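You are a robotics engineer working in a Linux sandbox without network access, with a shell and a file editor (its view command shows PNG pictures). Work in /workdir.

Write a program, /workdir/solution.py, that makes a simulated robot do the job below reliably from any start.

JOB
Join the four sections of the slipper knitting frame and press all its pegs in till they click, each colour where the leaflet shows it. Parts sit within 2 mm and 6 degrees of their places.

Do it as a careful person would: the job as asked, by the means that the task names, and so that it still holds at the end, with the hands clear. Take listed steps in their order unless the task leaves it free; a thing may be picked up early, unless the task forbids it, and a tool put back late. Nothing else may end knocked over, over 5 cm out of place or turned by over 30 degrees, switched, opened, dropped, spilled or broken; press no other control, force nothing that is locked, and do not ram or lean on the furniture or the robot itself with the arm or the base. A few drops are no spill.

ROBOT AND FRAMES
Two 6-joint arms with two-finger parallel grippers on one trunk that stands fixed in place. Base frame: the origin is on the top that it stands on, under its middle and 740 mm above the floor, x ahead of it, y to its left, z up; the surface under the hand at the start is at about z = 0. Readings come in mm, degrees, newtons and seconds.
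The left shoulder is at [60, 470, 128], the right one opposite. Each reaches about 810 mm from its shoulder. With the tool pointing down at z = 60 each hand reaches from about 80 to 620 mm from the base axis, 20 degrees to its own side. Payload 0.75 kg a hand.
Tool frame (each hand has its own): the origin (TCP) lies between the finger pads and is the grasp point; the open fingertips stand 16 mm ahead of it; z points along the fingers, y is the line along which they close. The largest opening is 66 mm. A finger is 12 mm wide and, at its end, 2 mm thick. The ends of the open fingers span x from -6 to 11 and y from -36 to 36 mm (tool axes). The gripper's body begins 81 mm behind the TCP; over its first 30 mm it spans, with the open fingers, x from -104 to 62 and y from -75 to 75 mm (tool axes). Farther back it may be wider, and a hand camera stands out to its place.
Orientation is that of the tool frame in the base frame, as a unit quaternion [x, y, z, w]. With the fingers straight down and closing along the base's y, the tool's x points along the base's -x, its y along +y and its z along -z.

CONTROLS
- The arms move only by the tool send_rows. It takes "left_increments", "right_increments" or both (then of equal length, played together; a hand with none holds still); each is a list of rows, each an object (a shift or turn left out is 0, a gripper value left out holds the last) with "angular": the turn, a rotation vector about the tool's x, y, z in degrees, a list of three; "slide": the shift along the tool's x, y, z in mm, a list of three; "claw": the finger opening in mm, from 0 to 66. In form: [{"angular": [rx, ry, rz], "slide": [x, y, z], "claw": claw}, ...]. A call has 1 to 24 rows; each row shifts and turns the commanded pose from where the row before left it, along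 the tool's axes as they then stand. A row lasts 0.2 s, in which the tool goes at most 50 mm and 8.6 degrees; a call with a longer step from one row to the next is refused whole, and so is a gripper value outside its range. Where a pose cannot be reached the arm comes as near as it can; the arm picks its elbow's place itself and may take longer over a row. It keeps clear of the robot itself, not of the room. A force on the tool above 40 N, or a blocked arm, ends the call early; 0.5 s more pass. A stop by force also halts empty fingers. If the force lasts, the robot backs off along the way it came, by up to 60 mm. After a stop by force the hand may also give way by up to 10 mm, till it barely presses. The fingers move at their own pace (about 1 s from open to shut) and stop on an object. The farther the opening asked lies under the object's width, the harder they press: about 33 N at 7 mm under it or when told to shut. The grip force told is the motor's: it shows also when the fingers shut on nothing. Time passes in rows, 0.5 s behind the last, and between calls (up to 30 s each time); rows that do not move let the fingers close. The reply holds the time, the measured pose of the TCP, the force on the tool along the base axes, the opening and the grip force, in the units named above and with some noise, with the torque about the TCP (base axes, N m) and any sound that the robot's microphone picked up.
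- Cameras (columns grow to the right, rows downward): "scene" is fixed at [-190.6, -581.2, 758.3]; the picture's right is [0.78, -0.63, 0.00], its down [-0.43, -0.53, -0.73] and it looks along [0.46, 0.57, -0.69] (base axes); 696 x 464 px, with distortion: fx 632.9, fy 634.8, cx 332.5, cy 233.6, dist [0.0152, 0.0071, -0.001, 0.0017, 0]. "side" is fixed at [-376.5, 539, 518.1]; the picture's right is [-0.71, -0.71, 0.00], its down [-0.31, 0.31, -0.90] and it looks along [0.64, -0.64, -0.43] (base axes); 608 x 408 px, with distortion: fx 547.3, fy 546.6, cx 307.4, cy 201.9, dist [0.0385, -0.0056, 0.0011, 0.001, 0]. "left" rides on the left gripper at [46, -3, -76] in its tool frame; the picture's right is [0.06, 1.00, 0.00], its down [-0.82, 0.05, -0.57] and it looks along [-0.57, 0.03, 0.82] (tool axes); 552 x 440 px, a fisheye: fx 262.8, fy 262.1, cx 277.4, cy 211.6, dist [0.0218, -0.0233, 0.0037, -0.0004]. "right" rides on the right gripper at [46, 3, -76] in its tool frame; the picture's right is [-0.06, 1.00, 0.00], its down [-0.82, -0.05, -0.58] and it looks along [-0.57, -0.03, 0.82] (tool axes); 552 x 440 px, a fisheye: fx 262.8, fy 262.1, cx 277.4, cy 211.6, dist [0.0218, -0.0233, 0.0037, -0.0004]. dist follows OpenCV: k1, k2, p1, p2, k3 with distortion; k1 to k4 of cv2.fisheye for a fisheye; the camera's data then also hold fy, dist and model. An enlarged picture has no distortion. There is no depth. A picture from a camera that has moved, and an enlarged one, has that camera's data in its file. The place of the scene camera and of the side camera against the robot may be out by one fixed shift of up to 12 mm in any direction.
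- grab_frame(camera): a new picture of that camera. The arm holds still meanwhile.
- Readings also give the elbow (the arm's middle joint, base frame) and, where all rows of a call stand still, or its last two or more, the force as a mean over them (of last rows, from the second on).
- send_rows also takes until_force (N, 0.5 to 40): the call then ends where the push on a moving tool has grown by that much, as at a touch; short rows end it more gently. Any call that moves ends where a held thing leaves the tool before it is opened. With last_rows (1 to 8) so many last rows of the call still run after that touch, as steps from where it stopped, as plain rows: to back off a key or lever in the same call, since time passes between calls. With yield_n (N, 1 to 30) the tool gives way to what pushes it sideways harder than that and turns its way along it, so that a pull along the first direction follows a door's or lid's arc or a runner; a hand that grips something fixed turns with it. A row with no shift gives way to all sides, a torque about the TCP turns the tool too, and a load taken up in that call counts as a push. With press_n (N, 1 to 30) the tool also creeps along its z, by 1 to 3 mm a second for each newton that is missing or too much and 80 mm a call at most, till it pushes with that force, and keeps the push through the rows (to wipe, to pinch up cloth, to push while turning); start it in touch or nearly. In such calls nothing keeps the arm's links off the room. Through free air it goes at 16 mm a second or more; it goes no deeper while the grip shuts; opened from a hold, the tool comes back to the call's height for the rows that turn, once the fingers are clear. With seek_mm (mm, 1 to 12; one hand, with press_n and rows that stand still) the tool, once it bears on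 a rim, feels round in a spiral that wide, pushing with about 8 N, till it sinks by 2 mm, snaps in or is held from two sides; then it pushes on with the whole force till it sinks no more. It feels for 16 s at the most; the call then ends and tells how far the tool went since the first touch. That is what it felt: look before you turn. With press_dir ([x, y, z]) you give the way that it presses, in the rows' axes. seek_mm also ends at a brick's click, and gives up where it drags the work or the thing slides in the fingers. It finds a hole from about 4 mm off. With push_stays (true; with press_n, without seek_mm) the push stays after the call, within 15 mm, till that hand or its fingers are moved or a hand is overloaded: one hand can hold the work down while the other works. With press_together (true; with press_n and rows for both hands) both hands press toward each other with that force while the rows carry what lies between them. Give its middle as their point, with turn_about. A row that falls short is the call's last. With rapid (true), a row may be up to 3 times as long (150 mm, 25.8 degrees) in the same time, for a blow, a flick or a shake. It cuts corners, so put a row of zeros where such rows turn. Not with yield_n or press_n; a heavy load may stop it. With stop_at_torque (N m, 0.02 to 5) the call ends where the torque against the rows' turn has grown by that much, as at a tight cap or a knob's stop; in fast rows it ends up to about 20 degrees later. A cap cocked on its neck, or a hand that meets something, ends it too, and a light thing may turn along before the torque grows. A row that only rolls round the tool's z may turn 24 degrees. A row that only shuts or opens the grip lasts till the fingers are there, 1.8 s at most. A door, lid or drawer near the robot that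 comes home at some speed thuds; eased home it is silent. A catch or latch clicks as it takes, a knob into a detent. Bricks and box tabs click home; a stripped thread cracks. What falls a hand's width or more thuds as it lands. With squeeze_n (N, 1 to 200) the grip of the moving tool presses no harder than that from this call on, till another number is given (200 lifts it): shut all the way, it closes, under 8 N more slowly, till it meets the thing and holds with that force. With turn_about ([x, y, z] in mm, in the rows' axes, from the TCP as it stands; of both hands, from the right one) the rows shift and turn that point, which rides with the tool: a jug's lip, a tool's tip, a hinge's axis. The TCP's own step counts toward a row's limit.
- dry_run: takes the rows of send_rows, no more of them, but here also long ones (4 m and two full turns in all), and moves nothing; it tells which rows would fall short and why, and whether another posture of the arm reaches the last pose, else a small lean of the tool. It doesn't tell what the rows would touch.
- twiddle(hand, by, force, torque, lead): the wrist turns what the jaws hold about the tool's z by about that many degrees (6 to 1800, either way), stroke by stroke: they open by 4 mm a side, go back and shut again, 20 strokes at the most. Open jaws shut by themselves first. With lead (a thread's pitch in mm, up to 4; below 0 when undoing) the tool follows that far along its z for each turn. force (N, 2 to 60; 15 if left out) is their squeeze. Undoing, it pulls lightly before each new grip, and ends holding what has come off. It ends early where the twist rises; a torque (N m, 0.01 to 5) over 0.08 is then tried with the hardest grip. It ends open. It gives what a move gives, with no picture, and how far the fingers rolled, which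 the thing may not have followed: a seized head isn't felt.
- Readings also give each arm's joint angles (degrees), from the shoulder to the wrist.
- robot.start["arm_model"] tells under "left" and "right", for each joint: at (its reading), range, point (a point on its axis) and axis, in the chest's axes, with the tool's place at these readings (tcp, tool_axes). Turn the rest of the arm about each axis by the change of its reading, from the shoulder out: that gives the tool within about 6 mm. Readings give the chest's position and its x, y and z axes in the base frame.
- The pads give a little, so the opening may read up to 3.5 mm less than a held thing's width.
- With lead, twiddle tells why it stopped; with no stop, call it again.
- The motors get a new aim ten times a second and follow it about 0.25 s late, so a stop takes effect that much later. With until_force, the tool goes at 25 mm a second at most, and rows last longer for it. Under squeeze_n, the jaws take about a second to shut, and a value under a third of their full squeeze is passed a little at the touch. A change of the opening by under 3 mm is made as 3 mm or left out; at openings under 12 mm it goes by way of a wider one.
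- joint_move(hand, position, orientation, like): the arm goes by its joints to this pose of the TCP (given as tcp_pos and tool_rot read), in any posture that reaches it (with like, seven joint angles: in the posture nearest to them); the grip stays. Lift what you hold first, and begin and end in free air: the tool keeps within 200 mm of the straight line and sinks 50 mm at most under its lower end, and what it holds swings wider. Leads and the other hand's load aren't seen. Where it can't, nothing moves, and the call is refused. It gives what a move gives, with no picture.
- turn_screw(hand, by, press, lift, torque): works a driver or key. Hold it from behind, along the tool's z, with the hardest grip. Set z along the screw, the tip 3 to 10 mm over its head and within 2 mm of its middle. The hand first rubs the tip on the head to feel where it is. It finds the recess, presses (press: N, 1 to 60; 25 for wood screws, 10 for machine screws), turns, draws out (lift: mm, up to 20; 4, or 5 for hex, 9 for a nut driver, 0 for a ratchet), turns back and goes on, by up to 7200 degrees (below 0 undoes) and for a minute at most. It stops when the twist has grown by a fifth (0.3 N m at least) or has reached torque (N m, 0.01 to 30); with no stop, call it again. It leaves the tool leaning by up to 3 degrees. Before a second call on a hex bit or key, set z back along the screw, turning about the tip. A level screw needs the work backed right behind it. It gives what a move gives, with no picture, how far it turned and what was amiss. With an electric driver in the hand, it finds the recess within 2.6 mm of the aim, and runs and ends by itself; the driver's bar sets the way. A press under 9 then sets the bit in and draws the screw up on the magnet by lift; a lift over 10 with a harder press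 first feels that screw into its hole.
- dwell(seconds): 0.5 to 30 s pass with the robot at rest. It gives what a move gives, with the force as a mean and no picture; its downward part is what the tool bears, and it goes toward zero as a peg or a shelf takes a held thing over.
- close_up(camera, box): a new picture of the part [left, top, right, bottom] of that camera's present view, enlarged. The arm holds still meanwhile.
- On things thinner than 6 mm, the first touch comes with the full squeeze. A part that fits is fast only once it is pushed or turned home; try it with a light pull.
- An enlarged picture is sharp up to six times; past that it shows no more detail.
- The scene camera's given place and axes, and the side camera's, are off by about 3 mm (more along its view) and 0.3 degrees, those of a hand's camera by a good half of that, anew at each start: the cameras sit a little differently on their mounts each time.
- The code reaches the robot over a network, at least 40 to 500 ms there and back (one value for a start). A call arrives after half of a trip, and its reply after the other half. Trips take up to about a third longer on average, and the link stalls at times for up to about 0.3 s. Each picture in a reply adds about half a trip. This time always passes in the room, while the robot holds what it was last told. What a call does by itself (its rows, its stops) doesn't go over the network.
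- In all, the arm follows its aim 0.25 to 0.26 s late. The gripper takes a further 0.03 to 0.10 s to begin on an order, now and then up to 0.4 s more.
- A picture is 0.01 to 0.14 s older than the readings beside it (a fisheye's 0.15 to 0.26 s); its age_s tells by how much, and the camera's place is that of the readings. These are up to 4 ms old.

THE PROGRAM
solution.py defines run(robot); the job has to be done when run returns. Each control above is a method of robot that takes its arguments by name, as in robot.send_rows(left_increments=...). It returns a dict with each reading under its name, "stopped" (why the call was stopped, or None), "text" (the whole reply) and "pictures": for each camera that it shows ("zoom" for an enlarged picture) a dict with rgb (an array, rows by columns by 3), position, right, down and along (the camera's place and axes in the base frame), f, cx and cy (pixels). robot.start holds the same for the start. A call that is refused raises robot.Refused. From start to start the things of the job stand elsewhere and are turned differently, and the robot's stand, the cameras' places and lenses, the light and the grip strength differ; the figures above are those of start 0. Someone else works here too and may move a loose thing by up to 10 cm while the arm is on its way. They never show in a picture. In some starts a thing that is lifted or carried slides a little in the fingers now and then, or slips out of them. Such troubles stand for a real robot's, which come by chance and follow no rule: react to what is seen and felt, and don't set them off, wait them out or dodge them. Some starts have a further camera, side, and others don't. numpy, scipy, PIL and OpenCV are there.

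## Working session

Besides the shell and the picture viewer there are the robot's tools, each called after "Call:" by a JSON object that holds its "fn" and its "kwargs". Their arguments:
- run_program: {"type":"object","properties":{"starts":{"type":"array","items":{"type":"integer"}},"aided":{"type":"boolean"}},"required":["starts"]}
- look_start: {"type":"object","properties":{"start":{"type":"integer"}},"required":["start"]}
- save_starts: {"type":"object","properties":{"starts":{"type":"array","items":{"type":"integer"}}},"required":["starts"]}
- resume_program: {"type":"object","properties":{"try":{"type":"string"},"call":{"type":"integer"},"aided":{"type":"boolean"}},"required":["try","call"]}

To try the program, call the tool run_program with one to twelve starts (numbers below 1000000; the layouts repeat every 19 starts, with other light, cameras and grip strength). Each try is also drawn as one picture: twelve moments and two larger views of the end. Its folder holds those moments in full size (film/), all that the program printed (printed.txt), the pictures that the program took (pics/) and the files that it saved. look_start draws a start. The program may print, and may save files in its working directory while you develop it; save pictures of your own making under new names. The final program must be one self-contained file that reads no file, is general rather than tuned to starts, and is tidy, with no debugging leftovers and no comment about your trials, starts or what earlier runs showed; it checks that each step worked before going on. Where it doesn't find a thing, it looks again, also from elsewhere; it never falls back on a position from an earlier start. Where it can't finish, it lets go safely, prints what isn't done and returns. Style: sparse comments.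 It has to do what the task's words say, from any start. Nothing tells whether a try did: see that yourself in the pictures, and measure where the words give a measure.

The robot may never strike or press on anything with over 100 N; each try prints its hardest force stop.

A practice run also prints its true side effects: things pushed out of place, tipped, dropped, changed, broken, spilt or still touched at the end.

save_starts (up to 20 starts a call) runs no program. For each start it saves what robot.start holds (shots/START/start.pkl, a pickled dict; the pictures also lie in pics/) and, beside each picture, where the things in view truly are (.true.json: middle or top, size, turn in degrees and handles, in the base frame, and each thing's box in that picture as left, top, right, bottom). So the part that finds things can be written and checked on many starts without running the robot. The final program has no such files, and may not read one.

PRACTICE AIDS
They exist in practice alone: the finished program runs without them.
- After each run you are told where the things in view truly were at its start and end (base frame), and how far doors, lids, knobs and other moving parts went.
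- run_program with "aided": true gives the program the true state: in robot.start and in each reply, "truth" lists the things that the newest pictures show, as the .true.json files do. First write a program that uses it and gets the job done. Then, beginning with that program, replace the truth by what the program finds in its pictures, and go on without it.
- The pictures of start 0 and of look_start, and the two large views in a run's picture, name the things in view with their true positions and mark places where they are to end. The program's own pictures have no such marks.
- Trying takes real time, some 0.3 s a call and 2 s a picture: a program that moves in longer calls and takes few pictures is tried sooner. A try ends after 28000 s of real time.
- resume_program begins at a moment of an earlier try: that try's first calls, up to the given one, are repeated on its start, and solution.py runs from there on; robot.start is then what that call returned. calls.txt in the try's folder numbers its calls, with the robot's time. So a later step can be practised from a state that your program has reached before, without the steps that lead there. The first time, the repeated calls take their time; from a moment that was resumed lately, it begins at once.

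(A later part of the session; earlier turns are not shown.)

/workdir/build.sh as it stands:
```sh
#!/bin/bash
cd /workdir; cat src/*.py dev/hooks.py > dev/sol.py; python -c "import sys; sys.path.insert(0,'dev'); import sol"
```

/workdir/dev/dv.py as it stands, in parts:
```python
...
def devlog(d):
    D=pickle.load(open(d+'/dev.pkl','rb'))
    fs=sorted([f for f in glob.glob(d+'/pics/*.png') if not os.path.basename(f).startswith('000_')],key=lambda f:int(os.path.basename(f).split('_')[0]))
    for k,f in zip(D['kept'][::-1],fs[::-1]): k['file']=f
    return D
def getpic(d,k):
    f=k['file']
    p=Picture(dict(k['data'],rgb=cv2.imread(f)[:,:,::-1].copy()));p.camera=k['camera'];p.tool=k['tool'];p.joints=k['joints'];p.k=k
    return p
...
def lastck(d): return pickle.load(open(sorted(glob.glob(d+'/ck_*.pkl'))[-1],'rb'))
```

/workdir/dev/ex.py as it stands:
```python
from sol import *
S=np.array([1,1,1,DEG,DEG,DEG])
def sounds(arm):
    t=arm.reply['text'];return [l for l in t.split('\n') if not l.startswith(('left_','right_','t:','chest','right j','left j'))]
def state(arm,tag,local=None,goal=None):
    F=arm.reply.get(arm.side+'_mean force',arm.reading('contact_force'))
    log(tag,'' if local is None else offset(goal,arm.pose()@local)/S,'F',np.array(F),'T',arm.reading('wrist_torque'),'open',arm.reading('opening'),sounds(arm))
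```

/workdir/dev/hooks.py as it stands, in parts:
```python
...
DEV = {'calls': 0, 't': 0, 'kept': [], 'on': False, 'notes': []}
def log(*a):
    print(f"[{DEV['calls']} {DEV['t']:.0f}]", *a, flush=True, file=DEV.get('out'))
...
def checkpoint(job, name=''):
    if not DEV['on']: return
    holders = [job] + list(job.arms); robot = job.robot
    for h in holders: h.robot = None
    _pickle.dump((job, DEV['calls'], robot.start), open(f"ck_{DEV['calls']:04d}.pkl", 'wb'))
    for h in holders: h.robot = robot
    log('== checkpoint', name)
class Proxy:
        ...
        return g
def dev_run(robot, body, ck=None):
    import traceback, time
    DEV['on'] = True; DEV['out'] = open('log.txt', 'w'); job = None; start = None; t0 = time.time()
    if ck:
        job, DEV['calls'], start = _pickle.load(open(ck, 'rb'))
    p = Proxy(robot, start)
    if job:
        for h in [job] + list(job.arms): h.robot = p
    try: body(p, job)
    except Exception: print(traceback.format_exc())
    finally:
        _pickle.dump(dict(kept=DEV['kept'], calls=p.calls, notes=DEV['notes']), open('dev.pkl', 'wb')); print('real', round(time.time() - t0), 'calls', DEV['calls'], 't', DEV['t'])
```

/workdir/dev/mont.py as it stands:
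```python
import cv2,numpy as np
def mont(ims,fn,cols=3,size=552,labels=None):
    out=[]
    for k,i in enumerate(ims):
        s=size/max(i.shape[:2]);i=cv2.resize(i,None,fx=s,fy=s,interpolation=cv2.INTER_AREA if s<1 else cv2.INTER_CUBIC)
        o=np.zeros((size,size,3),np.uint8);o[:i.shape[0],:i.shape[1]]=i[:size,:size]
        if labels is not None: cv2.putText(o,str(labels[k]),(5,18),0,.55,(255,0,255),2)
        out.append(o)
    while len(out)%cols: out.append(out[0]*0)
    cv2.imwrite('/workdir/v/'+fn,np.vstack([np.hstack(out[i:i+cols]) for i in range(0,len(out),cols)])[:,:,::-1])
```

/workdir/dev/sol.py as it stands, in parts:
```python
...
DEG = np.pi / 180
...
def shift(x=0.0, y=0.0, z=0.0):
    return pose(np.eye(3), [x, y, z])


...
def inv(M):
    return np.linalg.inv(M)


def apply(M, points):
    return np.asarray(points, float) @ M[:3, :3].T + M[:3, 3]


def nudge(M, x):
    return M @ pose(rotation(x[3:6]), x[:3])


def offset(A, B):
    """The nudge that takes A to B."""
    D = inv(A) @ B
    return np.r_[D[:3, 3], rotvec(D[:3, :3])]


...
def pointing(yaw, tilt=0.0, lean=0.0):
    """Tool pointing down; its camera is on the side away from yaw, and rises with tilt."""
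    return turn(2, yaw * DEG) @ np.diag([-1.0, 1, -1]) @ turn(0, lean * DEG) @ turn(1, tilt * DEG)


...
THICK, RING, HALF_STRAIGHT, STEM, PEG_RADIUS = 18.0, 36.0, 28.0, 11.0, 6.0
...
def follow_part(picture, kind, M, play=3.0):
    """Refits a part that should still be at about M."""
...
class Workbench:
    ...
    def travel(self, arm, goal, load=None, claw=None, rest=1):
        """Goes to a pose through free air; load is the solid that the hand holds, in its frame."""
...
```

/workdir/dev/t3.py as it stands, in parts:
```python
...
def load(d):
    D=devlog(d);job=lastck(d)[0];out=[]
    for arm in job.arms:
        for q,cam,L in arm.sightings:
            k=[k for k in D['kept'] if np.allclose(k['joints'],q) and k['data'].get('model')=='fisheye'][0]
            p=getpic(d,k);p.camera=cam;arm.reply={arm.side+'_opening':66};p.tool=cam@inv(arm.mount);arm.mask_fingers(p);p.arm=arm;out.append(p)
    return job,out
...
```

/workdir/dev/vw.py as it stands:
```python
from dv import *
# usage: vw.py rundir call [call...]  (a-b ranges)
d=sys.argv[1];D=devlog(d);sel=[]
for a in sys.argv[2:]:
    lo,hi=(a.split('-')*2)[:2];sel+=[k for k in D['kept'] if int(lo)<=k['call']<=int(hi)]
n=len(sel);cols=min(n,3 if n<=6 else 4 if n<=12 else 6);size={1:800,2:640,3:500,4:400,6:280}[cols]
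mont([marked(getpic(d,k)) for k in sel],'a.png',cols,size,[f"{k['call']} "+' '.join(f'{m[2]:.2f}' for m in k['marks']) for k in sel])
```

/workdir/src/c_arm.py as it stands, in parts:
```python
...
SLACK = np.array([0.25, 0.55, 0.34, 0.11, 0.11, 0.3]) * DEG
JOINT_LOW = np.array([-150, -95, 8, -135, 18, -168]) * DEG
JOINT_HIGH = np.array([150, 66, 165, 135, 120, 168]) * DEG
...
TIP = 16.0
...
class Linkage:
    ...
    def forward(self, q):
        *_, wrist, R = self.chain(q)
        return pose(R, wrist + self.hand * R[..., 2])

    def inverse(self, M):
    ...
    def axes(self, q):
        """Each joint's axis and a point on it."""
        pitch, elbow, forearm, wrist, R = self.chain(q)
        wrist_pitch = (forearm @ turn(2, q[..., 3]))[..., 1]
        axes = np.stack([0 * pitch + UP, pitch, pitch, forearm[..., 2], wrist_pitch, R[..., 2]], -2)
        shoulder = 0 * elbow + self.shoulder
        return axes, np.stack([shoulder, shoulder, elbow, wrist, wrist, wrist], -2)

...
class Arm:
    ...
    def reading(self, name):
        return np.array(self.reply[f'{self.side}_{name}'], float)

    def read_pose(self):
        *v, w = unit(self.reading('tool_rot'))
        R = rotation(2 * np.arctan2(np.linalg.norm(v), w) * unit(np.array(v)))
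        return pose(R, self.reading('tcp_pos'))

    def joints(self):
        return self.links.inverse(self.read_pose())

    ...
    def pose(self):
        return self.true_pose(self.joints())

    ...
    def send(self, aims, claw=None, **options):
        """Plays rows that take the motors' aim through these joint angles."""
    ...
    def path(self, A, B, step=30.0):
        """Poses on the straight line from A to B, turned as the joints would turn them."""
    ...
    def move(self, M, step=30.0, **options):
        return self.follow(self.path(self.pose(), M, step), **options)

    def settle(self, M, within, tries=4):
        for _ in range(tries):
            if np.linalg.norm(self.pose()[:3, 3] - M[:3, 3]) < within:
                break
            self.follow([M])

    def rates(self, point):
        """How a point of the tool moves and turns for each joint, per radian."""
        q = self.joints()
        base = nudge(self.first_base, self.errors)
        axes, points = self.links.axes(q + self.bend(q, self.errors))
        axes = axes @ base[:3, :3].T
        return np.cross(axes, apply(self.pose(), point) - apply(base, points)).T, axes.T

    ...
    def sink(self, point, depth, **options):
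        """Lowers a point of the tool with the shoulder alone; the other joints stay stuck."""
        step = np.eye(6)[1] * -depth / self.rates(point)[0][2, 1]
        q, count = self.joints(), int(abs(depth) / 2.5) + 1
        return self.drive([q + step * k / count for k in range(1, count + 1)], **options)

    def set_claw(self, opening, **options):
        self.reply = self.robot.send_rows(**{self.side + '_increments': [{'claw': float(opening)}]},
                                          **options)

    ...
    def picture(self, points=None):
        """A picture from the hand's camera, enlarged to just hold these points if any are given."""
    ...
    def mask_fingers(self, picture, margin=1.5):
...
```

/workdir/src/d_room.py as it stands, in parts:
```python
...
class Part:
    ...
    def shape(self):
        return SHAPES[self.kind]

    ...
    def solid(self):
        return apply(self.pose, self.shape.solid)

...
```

```bash
cd /workdir && tail -3 runs/013_start0/calls.txt | cut -c1-200; head -3 runs/013_start0/calls.txt | cut -c1-200
```

```text
169 304.8 s send_rows
170 306.3 s send_rows
171 306.5 s close_up
1 5.1 s send_rows
2 7.7 s send_rows
3 7.9 s grab_frame
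```

Call:
{"fn": "resume_program", "kwargs": {"try": "013_start0", "call": 171}}

```text
start 0: the program ran to its end; ended at 365 s after 39 calls; force stops 0; side effects: slipper peg0 is still touched; picture: runs/014_start0/film.png
truly, at the start (base frame, mm): lugged frame end middle [157.0, -76.0, 17.0], turned 80.0 degrees; plain frame end middle [153.0, 195.0, 16.0], turned 105.0 degrees; straight frame section middle [192.0, -271.0, 17.0], turned -38.0 degrees; straight frame section middle [219.0, 68.0, 17.0], turned -124.0 degrees; orange frame peg middle [268.0, -109.0, 14.0], turned -90.0 degrees; white frame peg middle [380.0, 131.0, 14.0], turned 126.0 degrees; white frame peg middle [246.0, -16.0, 14.0], turned -147.0 degrees; orange frame peg middle [298.0, -285.0, 14.0], turned -93.0 degrees; white frame peg middle [315.0, 217.0, 14.0], turned -162.0 degrees; white frame peg middle [412.0, 218.0, 9.0], turned 66.0 degrees; orange frame peg middle [346.0, 12.0, 14.0], turned 122.0 degrees; white frame peg middle [238.0, 234.0, 14.0], turned -166.0 degrees; white frame peg middle [309.0, 67.0, 14.0], turned 147.0 degrees; orange frame peg middle [312.0, -324.0, 14.0], turned -98.0 degrees; white frame peg middle [321.0, -19.0, 14.0], turned 131.0 degrees; white frame peg middle [469.0, -297.0, 6.0], turned 113.0 degrees
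truly, at the end (base frame, mm): lugged frame end middle [224.0, -73.0, 17.0], turned 92.0 degrees; plain frame end middle [152.0, 195.0, 16.0], turned 106.0 degrees; straight frame section middle [189.0, -135.0, 17.0], turned -90.0 degrees; straight frame section middle [219.0, 68.0, 17.0], turned -124.0 degrees; orange frame peg middle [257.0, -88.0, 41.0], turned -62.0 degrees; white frame peg middle [381.0, 131.0, 14.0], turned 126.0 degrees; white frame peg middle [247.0, -16.0, 14.0], turned -147.0 degrees; orange frame peg middle [298.0, -285.0, 14.0], turned -93.0 degrees; white frame peg middle [315.0, 218.0, 14.0], turned -162.0 degrees; white frame peg middle [412.0, 219.0, 9.0], turned 66.0 degrees; orange frame peg middle [346.0, 12.0, 14.0], turned 122.0 degrees; white frame peg middle [238.0, 235.0, 14.0], turned -166.0 degrees; white frame peg middle [310.0, 68.0, 14.0], turned 147.0 degrees; orange frame peg middle [312.0, -324.0, 14.0], turned -98.0 degrees; white frame peg middle [322.0, -19.0, 14.0], turned 131.0 degrees; white frame peg middle [469.0, -297.0, 6.0], turned 113.0 degrees
t: 364.5
left_tcp_pos: [260.0, 474.0, 234.2]
left_tool_rot: [0.014, 0.999, -0.015, 0.026]
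left_contact_force: [-0.8, 0.7, -0.1]
left_wrist_torque: [0.01, -0.01, 0.0]
left_opening: 66.0
left_gripper_force: 0.0
left_joint angles: [-3.1, -32.2, 0.0, 118.4, 1.9, 91.0, -4.7]
left_elbow: [-49.0, 464.0, 413.9]
right_tcp_pos: [271.5, -99.8, 55.8]
right_tool_rot: [0.606, 0.664, 0.259, -0.353]
right_contact_force: [-4.5, -7.8, 25.3]
right_wrist_torque: [0.19, 0.13, 0.05]
right_opening: 7.6
right_gripper_force: 33.2
right_joint angles: [41.7, 13.6, 0.0, 125.5, 81.4, 43.4, 61.4]
right_elbow: [156.1, -384.9, 406.0]
right joints allow a turn about the tool's z of: [110.0, -230.0]
chest position: [0.1, 0.1, 128.0]
chest axes: [[1.0, 0.0, 0.0002], [0.0, 1.0, -0.0001], [-0.0002, 0.0001, 1.0]]
real 100 calls 210 t 364.5
```

```bash
cd /workdir && d=$(ls -dt runs/*|head -1); grep -v "  mat " $d/log.txt | cut -c1-260; cd dev; python vw.py ../$d 172-210
```

```text
[175 311]   refit straight 0.83 [ -93.92 -135.48   16.73] [ 0.43 -0.21  0.05]
[176 311]   refit lugged 0.97 [-57.69 -81.12  17.04] [-0.02 -0.11 -0.2 ]
[176 311] seat [-0.29 -0.48  0.57  0.59  0.81  0.63]
[176 311] [np.float64(0.0), 0.0, 0.0, 0.0, 0.0, 0.0, 0.0, np.float64(2.7), inf, inf, inf, inf, inf, inf, np.float64(0.7), 0.0, 0.0, 0.0, 0.0, 0.0, 0.0, np.float64(2.8), inf, inf]
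[176 311] 1.3838725409558423 7.387091530147192
[176 311] take orange [  21.4  -190.18   12.64] right cost 1.4 26.2 0
[178 315]   refit orange 0.95 [  23.47 -190.21   13.89] [ 2.07 -0.03  1.25]
[181 320]   at grasp [ 0.57  0.33  0.36  0.24 -0.16 -0.18] [-1.6 -1.6 -0.8]
[181 320]   at grasp [ 0.57  0.33  0.36  0.24 -0.16 -0.18] [-1.6 -1.6 -0.8]
[183 323]   opening 7.6 32.7
[184 323]   in hand orange 0.92 [ 0.42 -0.69  0.92 -0.23 -0.07 -0.  ]
[184 323] == checkpoint peg held
[191 337]   in hand orange 0.92 [ 0.03  0.02 -0.09 -0.01  0.09 -0.  ]
[191 337] lug 0.83 [ 0.02  0.43  0.13  0.83  0.12 -0.1 ]
[191 337] hover tip [-0.54  0.01 16.32] axis [0.26 0.55]  F [-1.2 -1.1 -0.8] T [ 0.01 -0.08 -0.01] open 7.6 []
[191 337] miss [0.92 1.48]
[192 339] miss [-2.51 -0.84]
[193 340] miss [1.17 0.36]
[194 342] miss [-0.63  0.42]
[195 343] miss [-0.19 -0.39]
[195 343] aligned tip [ 1.63 -1.31 17.97] axis [-0.4  0.7]  F [ 1.   0.1 -0.8] T [0.01 0.   0.11] open 7.6 []
[195 343] == checkpoint peg aligned
[196 346] sunk tip [ 1.14  0.09 10.81] axis [ 0.19 -0.28]  F [1.8 0.2 1.2] T [-0.02  0.05  0.04] open 7.6 []
[197 346]   in hand orange 0.95 [-0.67  0.2  -0.04  0.24  1.64  0.  ]
[197 346] lug 0.85 [ 0.17  0.12  0.03 -0.03 -0.01  0.23]
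[197 346] measured tip [ 0.14 -0.07 10.72] axis [ 1.85 -0.13]  F [1.8 0.2 1.2] T [-0.02  0.05  0.04] open 7.6 []
[198 347] down tip [0.23 0.06 9.17] axis [ 1.63 -0.36]  F [-0.5  0.2  1.6] T [ 0.11 -0.05 -0.05] open 7.6 []
[199 349] down tip [ 1.45 -0.38  8.11] axis [1.39 0.06]  F [-0.4 -1.5  3.8] T [-0.03 -0.04  0.04] open 7.6 []
[200 350] down tip [ 3.31 -1.21  6.27] axis [1.12 0.21]  F [-1.3 -1.9  4. ] T [ 0.09 -0.09 -0.06] open 7.6 []
[201 352] down tip [ 4.24 -1.32  5.72] axis [0.69 0.2 ]  F [-0.8 -2.4  9.3] T [0.08 0.14 0.04] open 7.6 []
[202 354] down tip [ 5.62 -1.28  4.55] axis [0.51 0.14]  F [-1.7 -3.9 11.6] T [0.14 0.08 0.09] open 7.6 []
[203 355] down tip [ 7.12 -1.8   4.37] axis [0.16 0.08]  F [-1.8 -2.4 12.4] T [0.25 0.07 0.07] open 7.6 []
[204 357] down tip [ 7.76 -2.1   4.29] axis [-0.15  0.47]  F [-2.2 -3.8 14. ] T [0.23 0.07 0.07] open 7.6 []
[205 358] down tip [ 8.62 -2.31  4.03] axis [-0.39  0.41]  F [-1.6 -5.9 17.5] T [0.06 0.12 0.1 ] open 7.6 []
[206 360] down tip [ 9.91 -2.89  3.9 ] axis [-0.87  0.58]  F [-2.4 -4.1 19.4] T [0.18 0.07 0.06] open 7.6 []
[207 361] down tip [10.95 -3.09  3.43] axis [-1.12  0.58]  F [-3.2 -5.7 22.6] T [0.2  0.18 0.1 ] open 7.6 []
[208 363] down tip [11.54 -3.28  2.99] axis [-1.5   0.97]  F [-2.4 -3.  22.5] T [0.35 0.13 0.1 ] open 7.6 []
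[209 364] down tip [12.1  -3.26  2.83] axis [-1.79  0.99]  F [-4.5 -7.8 25.3] T [0.19 0.13 0.05] open 7.6 []
[210 364]   in hand orange 0.93 [-1.36  0.65  0.59  1.05  4.69  0.  ]
[210 364] lug 0.19 [-0.73 -4.4   0.76  2.3  -1.68  1.68]
[210 364] measured tip [10.69  1.11  3.17] axis [4.74 3.33]  F [-4.5 -7.8 25.3] T [0.19 0.13 0.05] open 7.6 []
```

View /workdir/v/a.png

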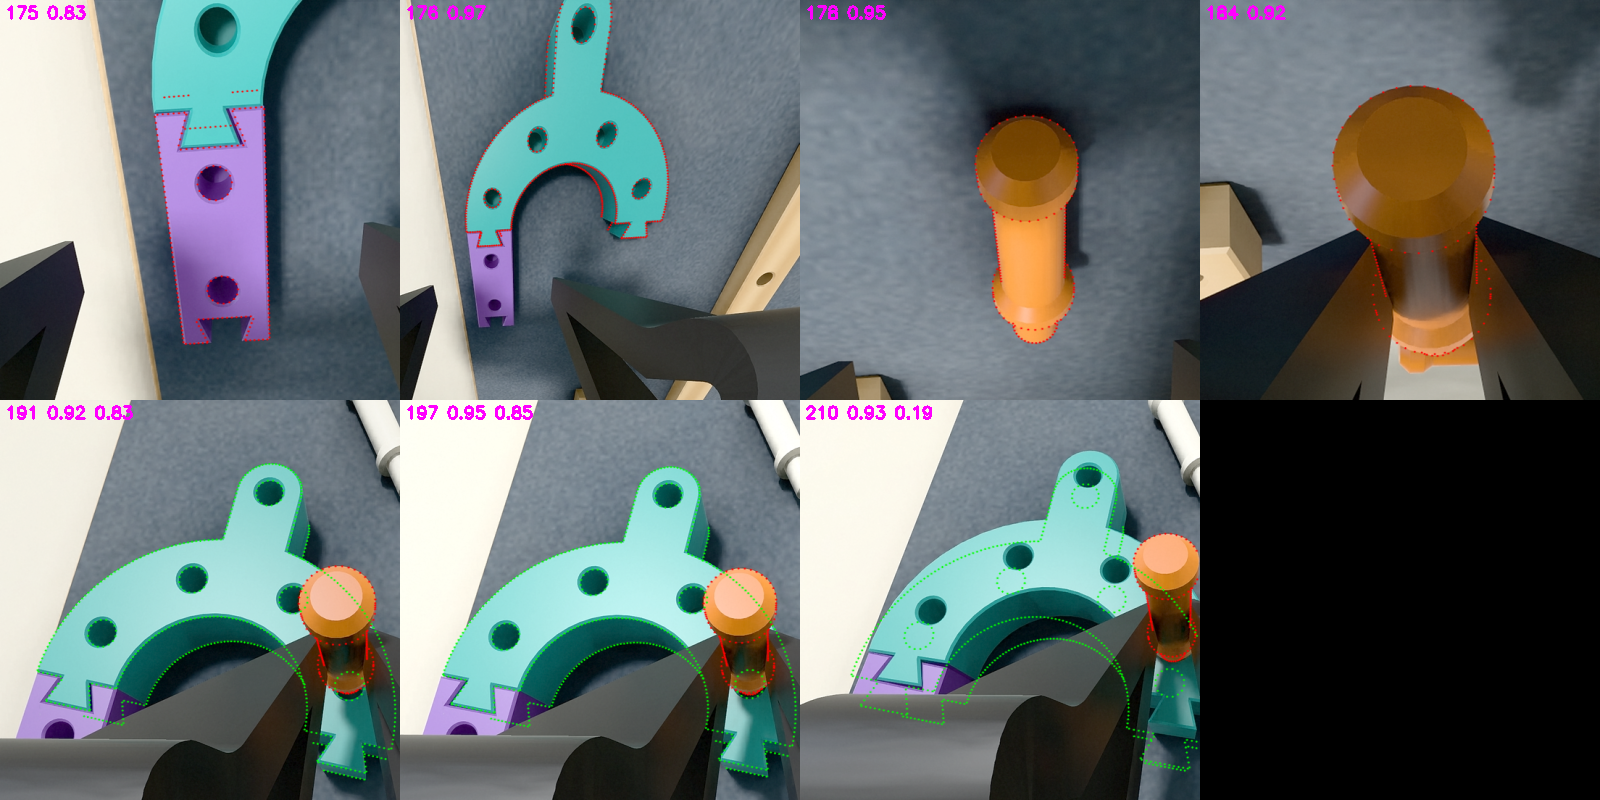

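```bash
cd /workdir/dev && cat > t11.py <<'E'
from dv import *
rows=[]
for d,lo,hi in(('../runs/014_start0',195,209),('../runs/013_start0',161,170)):
    D=devlog(d);job=lastck(d)[0];arm=job.arms[1]
    aim=None
    for n,name,kw,r in D['calls']:
        if name!='send_rows' or n<lo or n>hi: continue
        arm.reply=r
        if aim is None: aim=arm.read_pose();q0=arm.joints();continue
        for row in kw['right_increments']: aim=nudge(aim,np.r_[row.get('slide',[0,0,0]),np.array(row.get('angular',[0,0,0]))*DEG])
        q=arm.joints();dq=(arm.links.inverse(aim)-q)
        ax,pt=arm.links.axes(q);tcp=arm.read_pose()[:3,3]
        F=arm.reading('contact_force');T=arm.reading('wrist_torque')
        tau=np.cross(ax,(tcp-pt)/1000)@F+ax@T
        print(n,dq/DEG,-tau,F)
        rows.append((dq/DEG,-tau))
A=np.array(rows);print([round(np.linalg.lstsq(A[:,0,j:j+1],A[:,1,j],rcond=None)[0][0],2) for j in range(6)])
print([k for k in r if 'right' not in k and 'left' not in k])
E
python t11.py
```

```text
196 [-0.07  0.28 -0.04 -0.43  0.09 -0.01] [ 0.57  0.52  0.8  -0.19  0.19 -0.01] [1.8 0.2 1.2]
198 [ 0.02  0.45 -0.11 -0.65 -0.11 -0.09] [-0.17  0.72  0.47 -0.21 -0.18  0.02] [-0.5  0.2  1.6]
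199 [-0.09  0.63  0.06 -0.59 -0.11  0.1 ] [ 0.13  1.42  0.61 -0.13 -0.31  0.05] [-0.4 -1.5  3.8]
200 [-0.22  0.62  0.23 -0.96  0.04  0.22] [-0.02  1.56  0.45 -0.17 -0.43  0.04] [-1.3 -1.9  4. ]
201 [-0.18  0.85  0.25 -1.29 -0.19  0.41] [ 0.17  3.49  1.76 -0.66 -0.95 -0.07] [-0.8 -2.4  9.3]
202 [-0.3   0.98  0.43 -1.29 -0.27  0.08] [ 0.1   4.39  1.88 -0.64 -1.28  0.02] [-1.7 -3.9 11.6]
203 [-0.29  1.15  0.69 -1.3  -0.57 -0.17] [-0.23  4.87  2.51 -0.91 -1.45  0.03] [-1.8 -2.4 12.4]
204 [-0.27  1.48  0.85 -1.01 -0.84 -0.04] [-0.08  5.41  2.51 -0.9  -1.61  0.03] [-2.2 -3.8 14. ]
205 [-0.31  1.84  0.88 -1.08 -0.88 -0.44] [ 0.55  6.61  2.99 -0.97 -1.72 -0.02] [-1.6 -5.9 17.5]
206 [-0.31  2.1   0.93 -1.41 -1.03 -0.19] [-0.08  7.55  3.85 -1.32 -2.1   0.01] [-2.4 -4.1 19.4]
207 [-0.37  2.38  1.03 -1.42 -1.13 -0.49] [-0.08  8.67  4.08 -1.44 -2.59 -0.04] [-3.2 -5.7 22.6]
208 [-0.37  2.72  1.01 -1.5  -1.25 -0.11] [-0.35  8.95  5.02 -1.75 -2.6   0.02] [-2.4 -3.  22.5]
209 [-0.37  3.08  1.02 -1.47 -1.43 -0.33] [-0.07  9.63  4.02 -1.42 -2.97 -0.04] [-4.5 -7.8 25.3]
162 [ 0.02 -0.02  0.15 -0.07 -0.23 -0.09] [ 0.01 -0.2  -0.26  0.02 -0.03 -0.03] [-0.2 -0.4 -0.6]
163 [-0.02  0.07  0.13  0.22 -0.29 -0.12] [-0.1   0.08  0.42  0.04  0.18  0.05] [0.3 1.2 0.1]
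164 [-0.01 -0.08 -0.08  0.07 -0.14 -0.14] [-0.15 -0.28 -0.36 -0.01 -0.16  0.02] [-0.5 -0.3 -0.5]
165 [-0.03 -0.01 -0.15  0.03  0.12 -0.19] [ 0.02 -0.03  0.25 -0.01  0.2  -0.02] [ 0.3  0.8 -0.4]
166 [-0.11  0.   -0.15  0.2   0.17 -0.34] [ 0.15 -0.13 -0.59  0.12 -0.32  0.02] [-0.1 -1.7  0.1]
167 [-0.11  0.17  0.02 -0.    0.03 -0.29] [ 0.03  1.09  0.39  0.08 -0.38 -0.04] [-0.3 -0.8  3.9]
168 [-0.19  0.46  0.21  0.2  -0.39 -0.5 ] [-0.11  2.14  0.56 -0.1  -0.64  0.07] [-1.  -2.5  7. ]
169 [-0.19  0.77  0.33  0.13 -0.67 -0.29] [-0.36  2.91 -0.   -0.27 -1.26  0.03] [-3.  -5.5  9.9]
170 [-0.19  1.06  0.5   0.14 -1.13 -0.31] [-0.07  3.77  1.27 -0.14 -0.96  0.02] [-1.4 -3.5 12.2]
[np.float64(0.09), np.float64(3.46), np.float64(3.78), np.float64(0.78), np.float64(1.9), np.float64(-0.02)]
['stopped', 'text', '1.73 times; it has an f, cx and cy of its own']
```

```bash
cd /workdir && python - <<'E'
def sub(f,a,b):
    s=open(f).read(); assert s.count(a)==1,(f,a,s.count(a)); open(f,'w').write(s.replace(a,b))
f='src/c_arm.py'
sub(f,"JOINT_LOW =","STIFFNESS = np.array([3.5, 3.5, 3.8, 1.0, 1.8, 1.0]) / DEG\nJOINT_LOW =")
sub(f,"    def set_claw(",'''    def lean_on(self, point, newtons, **options):
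        """Adds a straight downward push at a point of the tool by straining each joint in turn
        with its load."""
        step = -newtons * 1e-3 * self.rates(point)[0][2] / STIFFNESS
        self.aim, count = self.joints(), int(abs(newtons) / 3) + 1
        aims = [self.aim + step * min(1, k / count) for k in range(1, count + 3)]
        return self.send(aims, **options)

    def set_claw(''')
f='dev/hooks.py'
sub(f,"def dev_run(robot, body, ck=None):","def dev_run(robot, body, ck=None, call=None):")
sub(f,"    p = Proxy(robot, start)","    if call: DEV['calls'] = call\n    p = Proxy(robot, start)")
sub(f,"        for h in [job] + list(job.arms): h.robot = p","        for h in [job] + list(job.arms): h.robot = p\n        if 'left_tcp_pos' in robot.start:\n            for a in job.arms: a.reply = robot.start")
E
./build.sh
cat > solution.py <<'E'
import sys; sys.path.insert(0,'/workdir/dev')
from ex import *
def body(robot,job):
    arm=job.arms[1];lug=job.lug;peg=job.peg;hole=lug.shape.holes[0]
    arm.set_claw(24);P=arm.pose()@job.local
    arm.move(arm.pose()@shift(z=-30),step=8);
    def measure(P):
        pic=arm.picture(np.vstack([Part('orange',P).solid(),lug.solid()]))
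        f=follow_part(pic,'lugged',lug.pose,5);log('lug',round(f.share,2),offset(lug.pose,f.pose)/S);lug.pose=f.pose
        f=follow_part(pic,'orange',P,4);Q=inv(lug.pose@shift(*hole,THICK-STEM))@f.pose;log('peg',round(f.share,2),Q[:3,3],Q[:2,2]/DEG)
        return f.pose
    P=measure(P);peg.pose=P;job.parts.append(peg)
    top=apply(P,[0,0,45]);tip=np.array([3.5,0,TIP])
    R=pointing(90);M=pose(R,top-R@tip)
    job.travel(arm,shift(z=25)@M,claw=40,rest=2);P=measure(P);top=apply(P,[0,0,45]);M=pose(R,top-R@tip)
    arm.move(shift(z=4)@M,claw=0);arm.settle(shift(z=4)@M,1.);
    def where(tag): state(arm,f'{tag} {apply(arm.pose(),tip)-apply(lug.pose,np.r_[hole,THICK+34])}')
    where('above');job.P=P;checkpoint(job,'above')
    arm.sink(tip,4.5);where('touch')
    for k in range(11):
        ok=arm.lean_on(tip,4);where('push')
        if not ok or sounds(arm):print(arm.reply['text'])
        if not ok: break
    arm.move(shift(z=50)@arm.pose());arm.move(shift(z=25)@M,claw=40);measure(P);measure(lug.pose@shift(*hole,THICK-STEM))
def run(robot): dev_run(robot,body,'/workdir/runs/014_start0/ck_0195.pkl',200)
E
```

```text
(no output)
```

Call:
{"fn": "resume_program", "kwargs": {"try": "014_start0", "call": 200}}

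```text
start 0: the program ran to its end; ended at 392 s after 26 calls; force stops 1, the hardest at 41 N; side effects: none; picture: runs/015_start0/film.png
truly, at the start (base frame, mm): lugged frame end middle [157.0, -76.0, 17.0], turned 80.0 degrees; plain frame end middle [153.0, 195.0, 16.0], turned 105.0 degrees; straight frame section middle [192.0, -271.0, 17.0], turned -38.0 degrees; straight frame section middle [219.0, 68.0, 17.0], turned -124.0 degrees; orange frame peg middle [268.0, -109.0, 14.0], turned -90.0 degrees; white frame peg middle [380.0, 131.0, 14.0], turned 126.0 degrees; white frame peg middle [246.0, -16.0, 14.0], turned -147.0 degrees; orange frame peg middle [298.0, -285.0, 14.0], turned -93.0 degrees; white frame peg middle [315.0, 217.0, 14.0], turned -162.0 degrees; white frame peg middle [412.0, 218.0, 9.0], turned 66.0 degrees; orange frame peg middle [346.0, 12.0, 14.0], turned 122.0 degrees; white frame peg middle [238.0, 234.0, 14.0], turned -166.0 degrees; white frame peg middle [309.0, 67.0, 14.0], turned 147.0 degrees; orange frame peg middle [312.0, -324.0, 14.0], turned -98.0 degrees; white frame peg middle [321.0, -19.0, 14.0], turned 131.0 degrees; white frame peg middle [469.0, -297.0, 6.0], turned 113.0 degrees
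truly, at the end (base frame, mm): lugged frame end middle [222.0, -78.0, 17.0], turned 91.0 degrees; plain frame end middle [152.0, 195.0, 16.0], turned 106.0 degrees; straight frame section middle [186.0, -139.0, 17.0], turned -91.0 degrees; straight frame section middle [219.0, 68.0, 17.0], turned -124.0 degrees; orange frame peg middle [256.0, -95.0, 37.0], turned -60.0 degrees; white frame peg middle [381.0, 131.0, 14.0], turned 126.0 degrees; white frame peg middle [247.0, -16.0, 14.0], turned -147.0 degrees; white frame peg middle [315.0, 217.0, 14.0], turned -162.0 degrees; white frame peg middle [412.0, 219.0, 9.0], turned 66.0 degrees; orange frame peg middle [346.0, 12.0, 14.0], turned 122.0 degrees; white frame peg middle [238.0, 235.0, 14.0], turned -166.0 degrees; white frame peg middle [310.0, 67.0, 14.0], turned 147.0 degrees; orange frame peg middle [312.0, -324.0, 14.0], turned -98.0 degrees; white frame peg middle [321.0, -19.0, 14.0], turned 131.0 degrees; white frame peg middle [469.0, -297.0, 6.0], turned 113.0 degrees; anchor peg middle [365.0, -80.0, 14.0], turned 153.0 degrees
t: 380.6
left_tcp_pos: [259.7, 474.0, 234.3]
left_tool_rot: [0.014, 0.999, -0.015, 0.026]
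left_contact_force: [-0.2, 0.0, -0.7]
left_mean force: [0.06, -0.18, -0.01]
left_wrist_torque: [0.04, 0.0, -0.02]
left_opening: 66.0
left_gripper_force: 0.2
left_joint angles: [-3.1, -32.2, 0.0, 118.4, 1.9, 91.0, -4.7]
left_elbow: [-48.9, 463.8, 414.0]
right_tcp_pos: [250.1, -95.3, 79.4]
right_tool_rot: [-0.655, 0.754, 0.024, -0.03]
right_contact_force: [-0.9, -0.5, 18.0]
right_mean force: [-0.79, -0.03, 17.86]
right_wrist_torque: [0.04, -0.06, 0.0]
right_opening: 0.0
right_gripper_force: 26.0
right_joint angles: [61.3, 18.3, 0.0, 94.3, 4.0, 69.7, -22.2]
right_elbow: [133.0, -338.0, 394.1]
right joints allow a turn about the tool's z of: [190.0, -150.0]
chest position: [0.1, 0.1, 128.0]
chest axes: [[1.0, 0.0, 0.0001], [0.0, 1.0, -0.0001], [-0.0001, 0.0001, 1.0]]
heard: snap
t: 387.7
left_tcp_pos: [259.7, 474.0, 234.3]
left_tool_rot: [0.014, 0.999, -0.015, 0.026]
left_contact_force: [0.5, 0.1, -0.1]
left_wrist_torque: [0.01, -0.04, 0.0]
left_opening: 66.0
left_gripper_force: 0.1
left_joint angles: [-3.1, -32.2, 0.0, 118.4, 1.9, 91.0, -4.7]
left_elbow: [-48.9, 463.8, 414.0]
right_tcp_pos: [250.9, -94.5, 79.4]
right_tool_rot: [-0.657, 0.753, 0.024, -0.026]
right_contact_force: [0.3, 2.5, 2.6]
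right_wrist_torque: [-0.01, 0.09, 0.04]
right_opening: 0.3
right_gripper_force: 1.1
right_joint angles: [61.4, 18.3, 0.0, 94.4, 3.8, 69.2, -22.3]
right_elbow: [132.2, -338.0, 393.8]
right joints allow a turn about the tool's z of: [190.0, -150.0]
chest position: [0.1, 0.1, 128.0]
chest axes: [[1.0, 0.0, 0.0], [0.0, 1.0, 0.0], [0.0, 0.0, 1.0]]
stops so far: 1, the hardest at 41 N
stopped in row 3 (right hand): the force on the tool passed its limit at 41 N (the readings are from after the stop); the commanded pose is now the measured one
real 51 calls 226 t 390.9
```

```bash
cd /workdir && d=$(ls -dt runs/*|head -1); grep -v "  mat " $d/log.txt | cut -c1-260; cd dev; python vw.py ../$d 172-300
```

```text
[203 354] lug 0.75 [ 2.56 -1.22  0.08 -0.22  0.23  1.54]
[203 354] peg 0.82 [0.7  0.32 6.15] [-0.1  -0.23]
[206 364] lug 0.82 [ 0.1   1.21 -0.49  0.08 -0.84 -0.08]
[206 364] peg 0.91 [0.06 0.07 6.4 ] [1.55 0.22]
[210 370] above [-0.19  0.51 10.64]  F [-0.4  0.7 -1.2] T [ 0.   -0.08 -0.05] open 0.0 []
[210 370] == checkpoint above
[211 372] touch [-0.56 -0.08  6.18]  F [-1.2 -1.9 -0.3] T [ 0.04 -0.04 -0.07] open 0.0 []
[212 373] push [-0.14  0.05  6.09]  F [-0.63 -1.07  0.74] T [-0.08  0.07  0.05] open 0.0 []
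[213 375] push [-0.26 -0.26  5.39]  F [-1.16 -2.19  5.83] T [ 0.02 -0.01  0.05] open 0.0 []
[214 376] push [-0.39  0.05  5.16]  F [-0.95 -0.78  9.32] T [-0.01 -0.08  0.01] open 0.0 []
[215 378] push [-0.8   0.35  4.27]  F [-0.61  0.57 14.14] T [-0.17 -0.03 -0.01] open 0.0 []
[216 379] push [-1.6  -0.33  3.58]  F [-1.76 -0.56 17.51] T [ 0.07 -0.05  0.  ] open 0.0 []
[217 381] push [-1.69 -0.27 -0.31]  F [-0.79 -0.03 17.86] T [ 0.04 -0.06  0.  ] open 0.0 ['heard: snap']
[218 382] push [-1.59 -0.17 -0.41]  F [ 0.39  1.67 23.4 ] T [-0.04 -0.02  0.01] open 0.0 []
[219 384] push [-1.31  0.27 -0.53]  F [ 0.31  0.91 28.77] T [-0.05 -0.1   0.02] open 0.0 []
[220 385] push [-0.22  0.12 -0.56]  F [ 0.85  1.92 32.23] T [ 0.04 -0.1   0.03] open 0.0 []
[221 387] push [-0.27 -0.11 -0.59]  F [ 1.46  2.43 38.07] T [-0.12 -0.15  0.05] open 0.0 []
[222 388]    stopped: stopped in row 3 (right hand): the force on the tool passed its limit at 41 N (the readings are from after the stop); the commanded pose is now the measured one
[222 388] push [-0.82  0.67 -0.28]  F [0.3 2.5 2.6] T [-0.01  0.09  0.04] open 0.3 ['stops so far: 1, the hardest at 41 N', 'stopped in row 3 (right hand): the force on the tool passed its limit at 41 N (the readings are from after the stop); the commanded pos
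[225 391] lug 0.8 [ 0.32 -0.28 -0.09  0.04  0.02  0.33]
[225 391] peg 0.91 [-0.02  0.12  0.7 ] [ 1.27 -0.76]
[226 391] lug 0.8 [-0.01 -0.09 -0.02 -0.02  0.03 -0.  ]
[226 391] peg 0.92 [-0.03  0.13  0.43] [ 1.4  -0.82]
```

```bash
cd /workdir/dev && cat > t6.py <<'E'
from dv import *
d=sys.argv[1];lo,hi=map(int,sys.argv[2:4]);side=sys.argv[4] if len(sys.argv)>4 else 'right'
D=devlog(d);job=lastck(d)[0];arm=job.arms[side=='right']
prev=None
for n,name,kw,r in D['calls']:
    if name!='send_rows' or side+'_increments' not in kw: continue
    arm.reply=r;q=arm.joints()
    if prev is not None and lo<=n<=hi:
        aim=arm.links.forward(prev);aims=[]
        for row in kw[side+'_increments']: aim=nudge(aim,np.r_[row.get('slide',[0,0,0]),np.array(row.get('angular',[0,0,0]))*DEG]);aims.append(arm.links.inverse(aim))
        print(n,len(aims),'lead',(aims[-2 if len(aims)>1 else -1]-prev)/DEG,'want',(aims[-1]-prev)/DEG,'got',(q-prev)/DEG,'err',(q-aims[-1])/DEG)
    prev=q
print([k for k in r])
E
python t6.py ../runs/014_start0 178 198; python t6.py ../runs/013_start0 149 166;  python - <<'E'
import pickle
D=pickle.load(open('/workdir/runs/015_start0/dev.pkl','rb'))
print([ (n,{k:v for k,v in r.items() if 'left' not in k and 'right' not in k and k!='text'}) for n,_,_,r in D['calls'] if n==217])
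E
```

```text
179 5 lead [-1.9  -2.2   8.58 -1.71 -5.12  1.16] want [-1.65 -1.65  8.24 -1.6  -5.01  0.86] got [-1.43 -1.71  8.45 -1.5  -5.2   1.22] err [ 0.21 -0.06  0.21  0.09 -0.19  0.36]
180 4 lead [-0.46  0.61 -0.55 -0.2   0.3  -0.66] want [-0.21  0.06 -0.21 -0.09  0.19 -0.36] got [-0.07 -0.04  0.01 -0.47  0.04 -0.6 ] err [ 0.14 -0.09  0.22 -0.38 -0.14 -0.24]
181 6 lead [-0.39  1.97  0.53  0.58 -1.59  1.17] want [-0.14  1.42  0.19  0.47 -1.48  0.87] got [-0.23  1.7  -0.12  0.57 -1.24  0.63] err [-0.09  0.28 -0.3   0.09  0.24 -0.23]
182 1 lead [ 0.  0. -0.  0.  0.  0.] want [ 0.  0. -0.  0.  0.  0.] got [-0.    0.01 -0.05 -0.    0.03 -0.01] err [-0.    0.01 -0.05 -0.    0.03 -0.01]
183 6 lead [-0.01 -3.51 -1.43 -0.38  3.9  -1.76] want [-0.01 -2.96 -1.09 -0.27  3.79 -1.46] got [-0.01 -2.6  -1.21 -0.05  3.66 -1.34] err [ 0.01  0.36 -0.12  0.22 -0.13  0.13]
185 24 lead [-16.4  -26.51  42.79  87.24 -58.97 -85.56] want [-16.65 -27.06  42.45  87.13 -58.86 -85.26] got [-16.49 -27.85  42.1   86.77 -58.75 -84.45] err [ 0.16 -0.8  -0.34 -0.37  0.11  0.81]
186 4 lead [-0.4   2.5   1.11  2.06 -0.84 -3.26] want [-0.15  1.95  0.77  1.95 -0.73 -2.96] got [-0.56  1.68  1.44  1.85 -0.29 -3.65] err [-0.4  -0.28  0.66 -0.1   0.43 -0.69]
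187 4 lead [ 0.65  0.83 -1.    0.21 -0.54  0.99] want [ 0.4   0.28 -0.66  0.1  -0.43  0.69] got [ 0.26  0.78 -1.08 -0.31 -0.33  1.06] err [-0.14  0.5  -0.42 -0.41  0.1   0.37]
188 4 lead [ 0.39 -1.05  0.76  0.52 -0.21 -0.67] want [ 0.14 -0.5   0.42  0.41 -0.1  -0.37] got [ 0.33 -0.38  0.24  0.98 -0.31 -0.68] err [ 0.19  0.12 -0.18  0.56 -0.21 -0.31]
189 4 lead [-0.44 -0.67  0.52 -0.67  0.32  0.61] want [-0.19 -0.12  0.18 -0.56  0.21  0.31] got [-0.31 -0.36  0.64 -0.46  0.34  0.02] err [-0.13 -0.24  0.46  0.1   0.13 -0.29]
190 4 lead [ 0.38  0.79 -0.8  -0.21 -0.24  0.59] want [ 0.13  0.24 -0.46 -0.1  -0.13  0.29] got [ 0.03  0.45 -0.66 -0.6   0.15  0.79] err [-0.09  0.21 -0.2  -0.51  0.29  0.5 ]
192 4 lead [ 0.    0.   -0.    0.94 -0.26 -1.28] want [ 0.   -0.   -0.    0.83 -0.15 -0.98] got [-0.02  0.05  0.05  1.48 -0.72 -1.63] err [-0.02  0.05  0.05  0.65 -0.57 -0.65]
193 4 lead [ 0.   -0.    0.   -0.62  0.66  1.34] want [ 0.    0.   -0.   -0.51  0.55  1.04] got [ 0.07 -0.05 -0.08 -1.02  0.76  1.4 ] err [ 0.07 -0.05 -0.08 -0.5   0.21  0.36]
194 4 lead [-0.    0.   -0.    0.31 -0.37 -0.75] want [-0.   -0.    0.    0.2  -0.26 -0.45] got [-0.06  0.02  0.02  0.14 -0.34 -0.51] err [-0.06  0.02  0.02 -0.07 -0.07 -0.06]
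195 4 lead [ 0.   -0.   -0.    0.34  0.28 -0.38] want [ 0.   -0.   -0.    0.23  0.17 -0.08] got [-0.01 -0.   -0.01  0.44  0.16 -0.05] err [-0.01 -0.   -0.01  0.21 -0.01  0.03]
196 7 lead [ 0.    1.93  0.    0.   -0.   -0.  ] want [ 0.    1.38  0.    0.   -0.   -0.  ] got [ 0.07  1.1   0.04  0.43 -0.09  0.01] err [ 0.07 -0.28  0.04  0.43 -0.09  0.01]
198 4 lead [ 0.    1.    0.48  0.71 -0.32 -1.11] want [ 0.    0.45  0.14  0.6  -0.21 -0.81] got [-0.09  0.28  0.2   0.82 -0.01 -0.74] err [-0.09 -0.17  0.06  0.22  0.19  0.07]
['stopped', 'text', '2.24 times; it has an f, cx and cy of its own']
149 4 lead [-0.39  1.22  1.04  0.58 -2.06  0.38] want [-0.14  0.67  0.7   0.47 -1.95  0.08] got [-0.1   0.93  0.06  0.34 -2.13  0.5 ] err [ 0.04  0.26 -0.64 -0.13 -0.19  0.42]
150 4 lead [-0.29 -0.81  0.98  0.24  0.3  -0.72] want [-0.04 -0.26  0.64  0.13  0.19 -0.42] got [-0.12 -0.45  1.31  0.27 -0.18 -0.31] err [-0.08 -0.19  0.67  0.13 -0.36  0.11]
151 4 lead [ 0.33  0.74 -1.01 -0.24  0.47 -0.41] want [ 0.08  0.19 -0.67 -0.13  0.36 -0.11] got [ 0.02  0.33 -0.72 -0.1   0.56 -0.46] err [-0.06  0.14 -0.05  0.04  0.2  -0.35]
153 4 lead [-0.    0.   -0.   -0.51 -0.98  0.52] want [ 0.    0.   -0.   -0.4  -0.87  0.22] got [-0.03  0.06 -0.1  -0.58 -0.76  0.43] err [-0.03  0.06 -0.1  -0.18  0.11  0.21]
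154 4 lead [ 0.   -0.    0.    0.34  0.14 -0.55] want [ 0.    0.   -0.    0.23  0.03 -0.25] got [ 0.01 -0.02  0.   -0.    0.01  0.02] err [ 0.01 -0.02  0.   -0.23 -0.02  0.26]
155 4 lead [ 0.   -0.    0.    0.31  0.02 -0.53] want [ 0.   -0.    0.    0.2   0.02 -0.23] got [ 0.06 -0.02  0.05  0.52 -0.48 -0.41] err [ 0.06 -0.02  0.05  0.32 -0.5  -0.18]
156 4 lead [-0.   -0.    0.   -0.55  0.53  0.6 ] want [-0.   -0.    0.   -0.44  0.42  0.3 ] got [-0.08  0.02 -0.03 -0.59  0.87  0.28] err [-0.08  0.02 -0.03 -0.15  0.45 -0.02]
157 4 lead [ 0.    0.   -0.    0.43 -0.52 -0.45] want [ 0.    0.   -0.    0.32 -0.41 -0.15] got [ 0.08 -0.08  0.1   0.51 -0.46 -0.22] err [ 0.08 -0.08  0.1   0.2  -0.06 -0.07]
158 4 lead [-0.    0.   -0.   -0.46 -0.19  0.53] want [-0.   -0.    0.   -0.35 -0.08  0.23] got [ 0.02 -0.02  0.01 -0.37 -0.11  0.22] err [ 0.02 -0.02  0.01 -0.02 -0.02 -0.01]
159 6 lead [-0.    1.52  0.    0.   -0.   -0.  ] want [-0.    0.97  0.    0.   -0.   -0.  ] got [ 0.07  0.79 -0.08 -0.18 -0.01  0.15] err [ 0.07 -0.18 -0.08 -0.18 -0.01  0.15]
161 4 lead [ 0.    0.83  0.53  0.   -0.57 -0.01] want [ 0.    0.28  0.19  0.   -0.46 -0.01] got [-0.07  0.33  0.18  0.21 -0.45 -0.22] err [-0.07  0.05 -0.    0.21  0.01 -0.22]
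162 4 lead [ 0.    0.83  0.52  0.01 -0.57 -0.01] want [ 0.    0.28  0.18  0.01 -0.46 -0.01] got [-0.02  0.3   0.03  0.08 -0.23  0.08] err [-0.02  0.02 -0.15  0.07  0.23  0.09]
163 4 lead [ 0.    0.83  0.52  0.01 -0.57 -0.01] want [ 0.    0.28  0.18  0.01 -0.46 -0.01] got [ 0.04  0.19  0.2  -0.29 -0.4   0.02] err [ 0.04 -0.09  0.02 -0.3   0.06  0.03]
164 4 lead [ 0.    0.84  0.51  0.   -0.57 -0.01] want [ 0.    0.29  0.17  0.   -0.46 -0.01] got [-0.    0.44  0.38  0.16 -0.61  0.02] err [-0.01  0.15  0.2   0.16 -0.15  0.02]
165 4 lead [ 0.    0.84  0.51  0.01 -0.57 -0.01] want [ 0.    0.29  0.17  0.01 -0.46 -0.01] got [ 0.02  0.23  0.23  0.04 -0.72  0.05] err [ 0.02 -0.07  0.07  0.04 -0.26  0.05]
166 4 lead [ 0.    0.85  0.5   0.01 -0.57 -0.01] want [ 0.    0.3   0.16  0.01 -0.46 -0.01] got [ 0.08  0.28  0.17 -0.16 -0.51  0.14] err [ 0.08 -0.02  0.01 -0.17 -0.05  0.15]
['stopped', 'text', '1.73 times; it has an f, cx and cy of its own']
[(217, {'stopped': None, 't': 380.6, 'chest position': [0.1, 0.1, 128.0], 'chest axes': [[1.0, 0.0, 0.0001], [0.0, 1.0, -0.0001], [-0.0001, 0.0001, 1.0]], 'heard': 'snap'})]
```

```bash
cd /workdir/dev && cat > t12.py <<'E'
from dv import *
d='../runs/014_start0';D=devlog(d);job=lastck(d)[0];arm=job.arms[1]
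for k in D['kept']:
    if k['call'] in(191,):
        p=getpic(d,k);h,w=p.free.shape;print(h,w)
        R=(inv(p.tool)@p.camera)[:3,:3]
        for u,v in[(0.02,.847),(.2,.85),(.45,.845),(.6,.885),(.68,.83)]:
            r=R@np.r_[(np.array([u*w,v*h])-p.centre)/p.focal,1];print(np.arctan2(-r[0],r[2])/DEG,r/r[2])
E
python t12.py; ls ../runs/014_start0/film | head -20
```

```text
552 552
32.725625129426845 [-0.64 -0.86  1.  ]
33.3019515149941 [-0.66 -0.69  1.  ]
33.66766155881338 [-0.67 -0.44  1.  ]
35.87891915878957 [-0.72 -0.3   1.  ]
33.51906553325416 [-0.66 -0.22  1.  ]
00_187s.png
01_199s.png
02_211s.png
03_222s.png
04_235s.png
05_253s.png
06_281s.png
07_297s.png
08_315s.png
09_332s.png
10_350s.png
11_365s.png
```

```bash
cd /workdir/dev && cat > t13.py <<'E'
from dv import *
ims=[];lab=[]
def show(p,arm,opening):
    arm.reply=dict(arm.robot_start);arm.reply['right_opening']=opening;arm.mask_fingers(p)
    im=(255*(p.rgb/255.)**.6).astype(np.uint8)
    c,_=cv2.findContours((~p.free).astype(np.uint8),cv2.RETR_LIST,cv2.CHAIN_APPROX_NONE);cv2.drawContours(im,c,-1,(255,0,0),1)
    ims.append(im);lab.append(str(opening))
for d,calls in(('../runs/011_start0',(60,61,62)),('../runs/014_start0',(176,191)),('../runs/013_start0',(125,152)),('../runs/015_start0',(203,206))):
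    D=devlog(d);job,_,st=lastck(d);arm=job.arms[1];arm.robot_start=st
    ks=[k for k in D['kept'] if k['call'] in calls]
    if '011' in d: ks=[k for k in ks if k['data'].get('model')=='fisheye'][:1]
    for k in ks: show(getpic(d,k),arm,float(k['opening']))
mont(ims,'a.png',4,450,lab)
E
python t13.py
```

```text
(no output)
```

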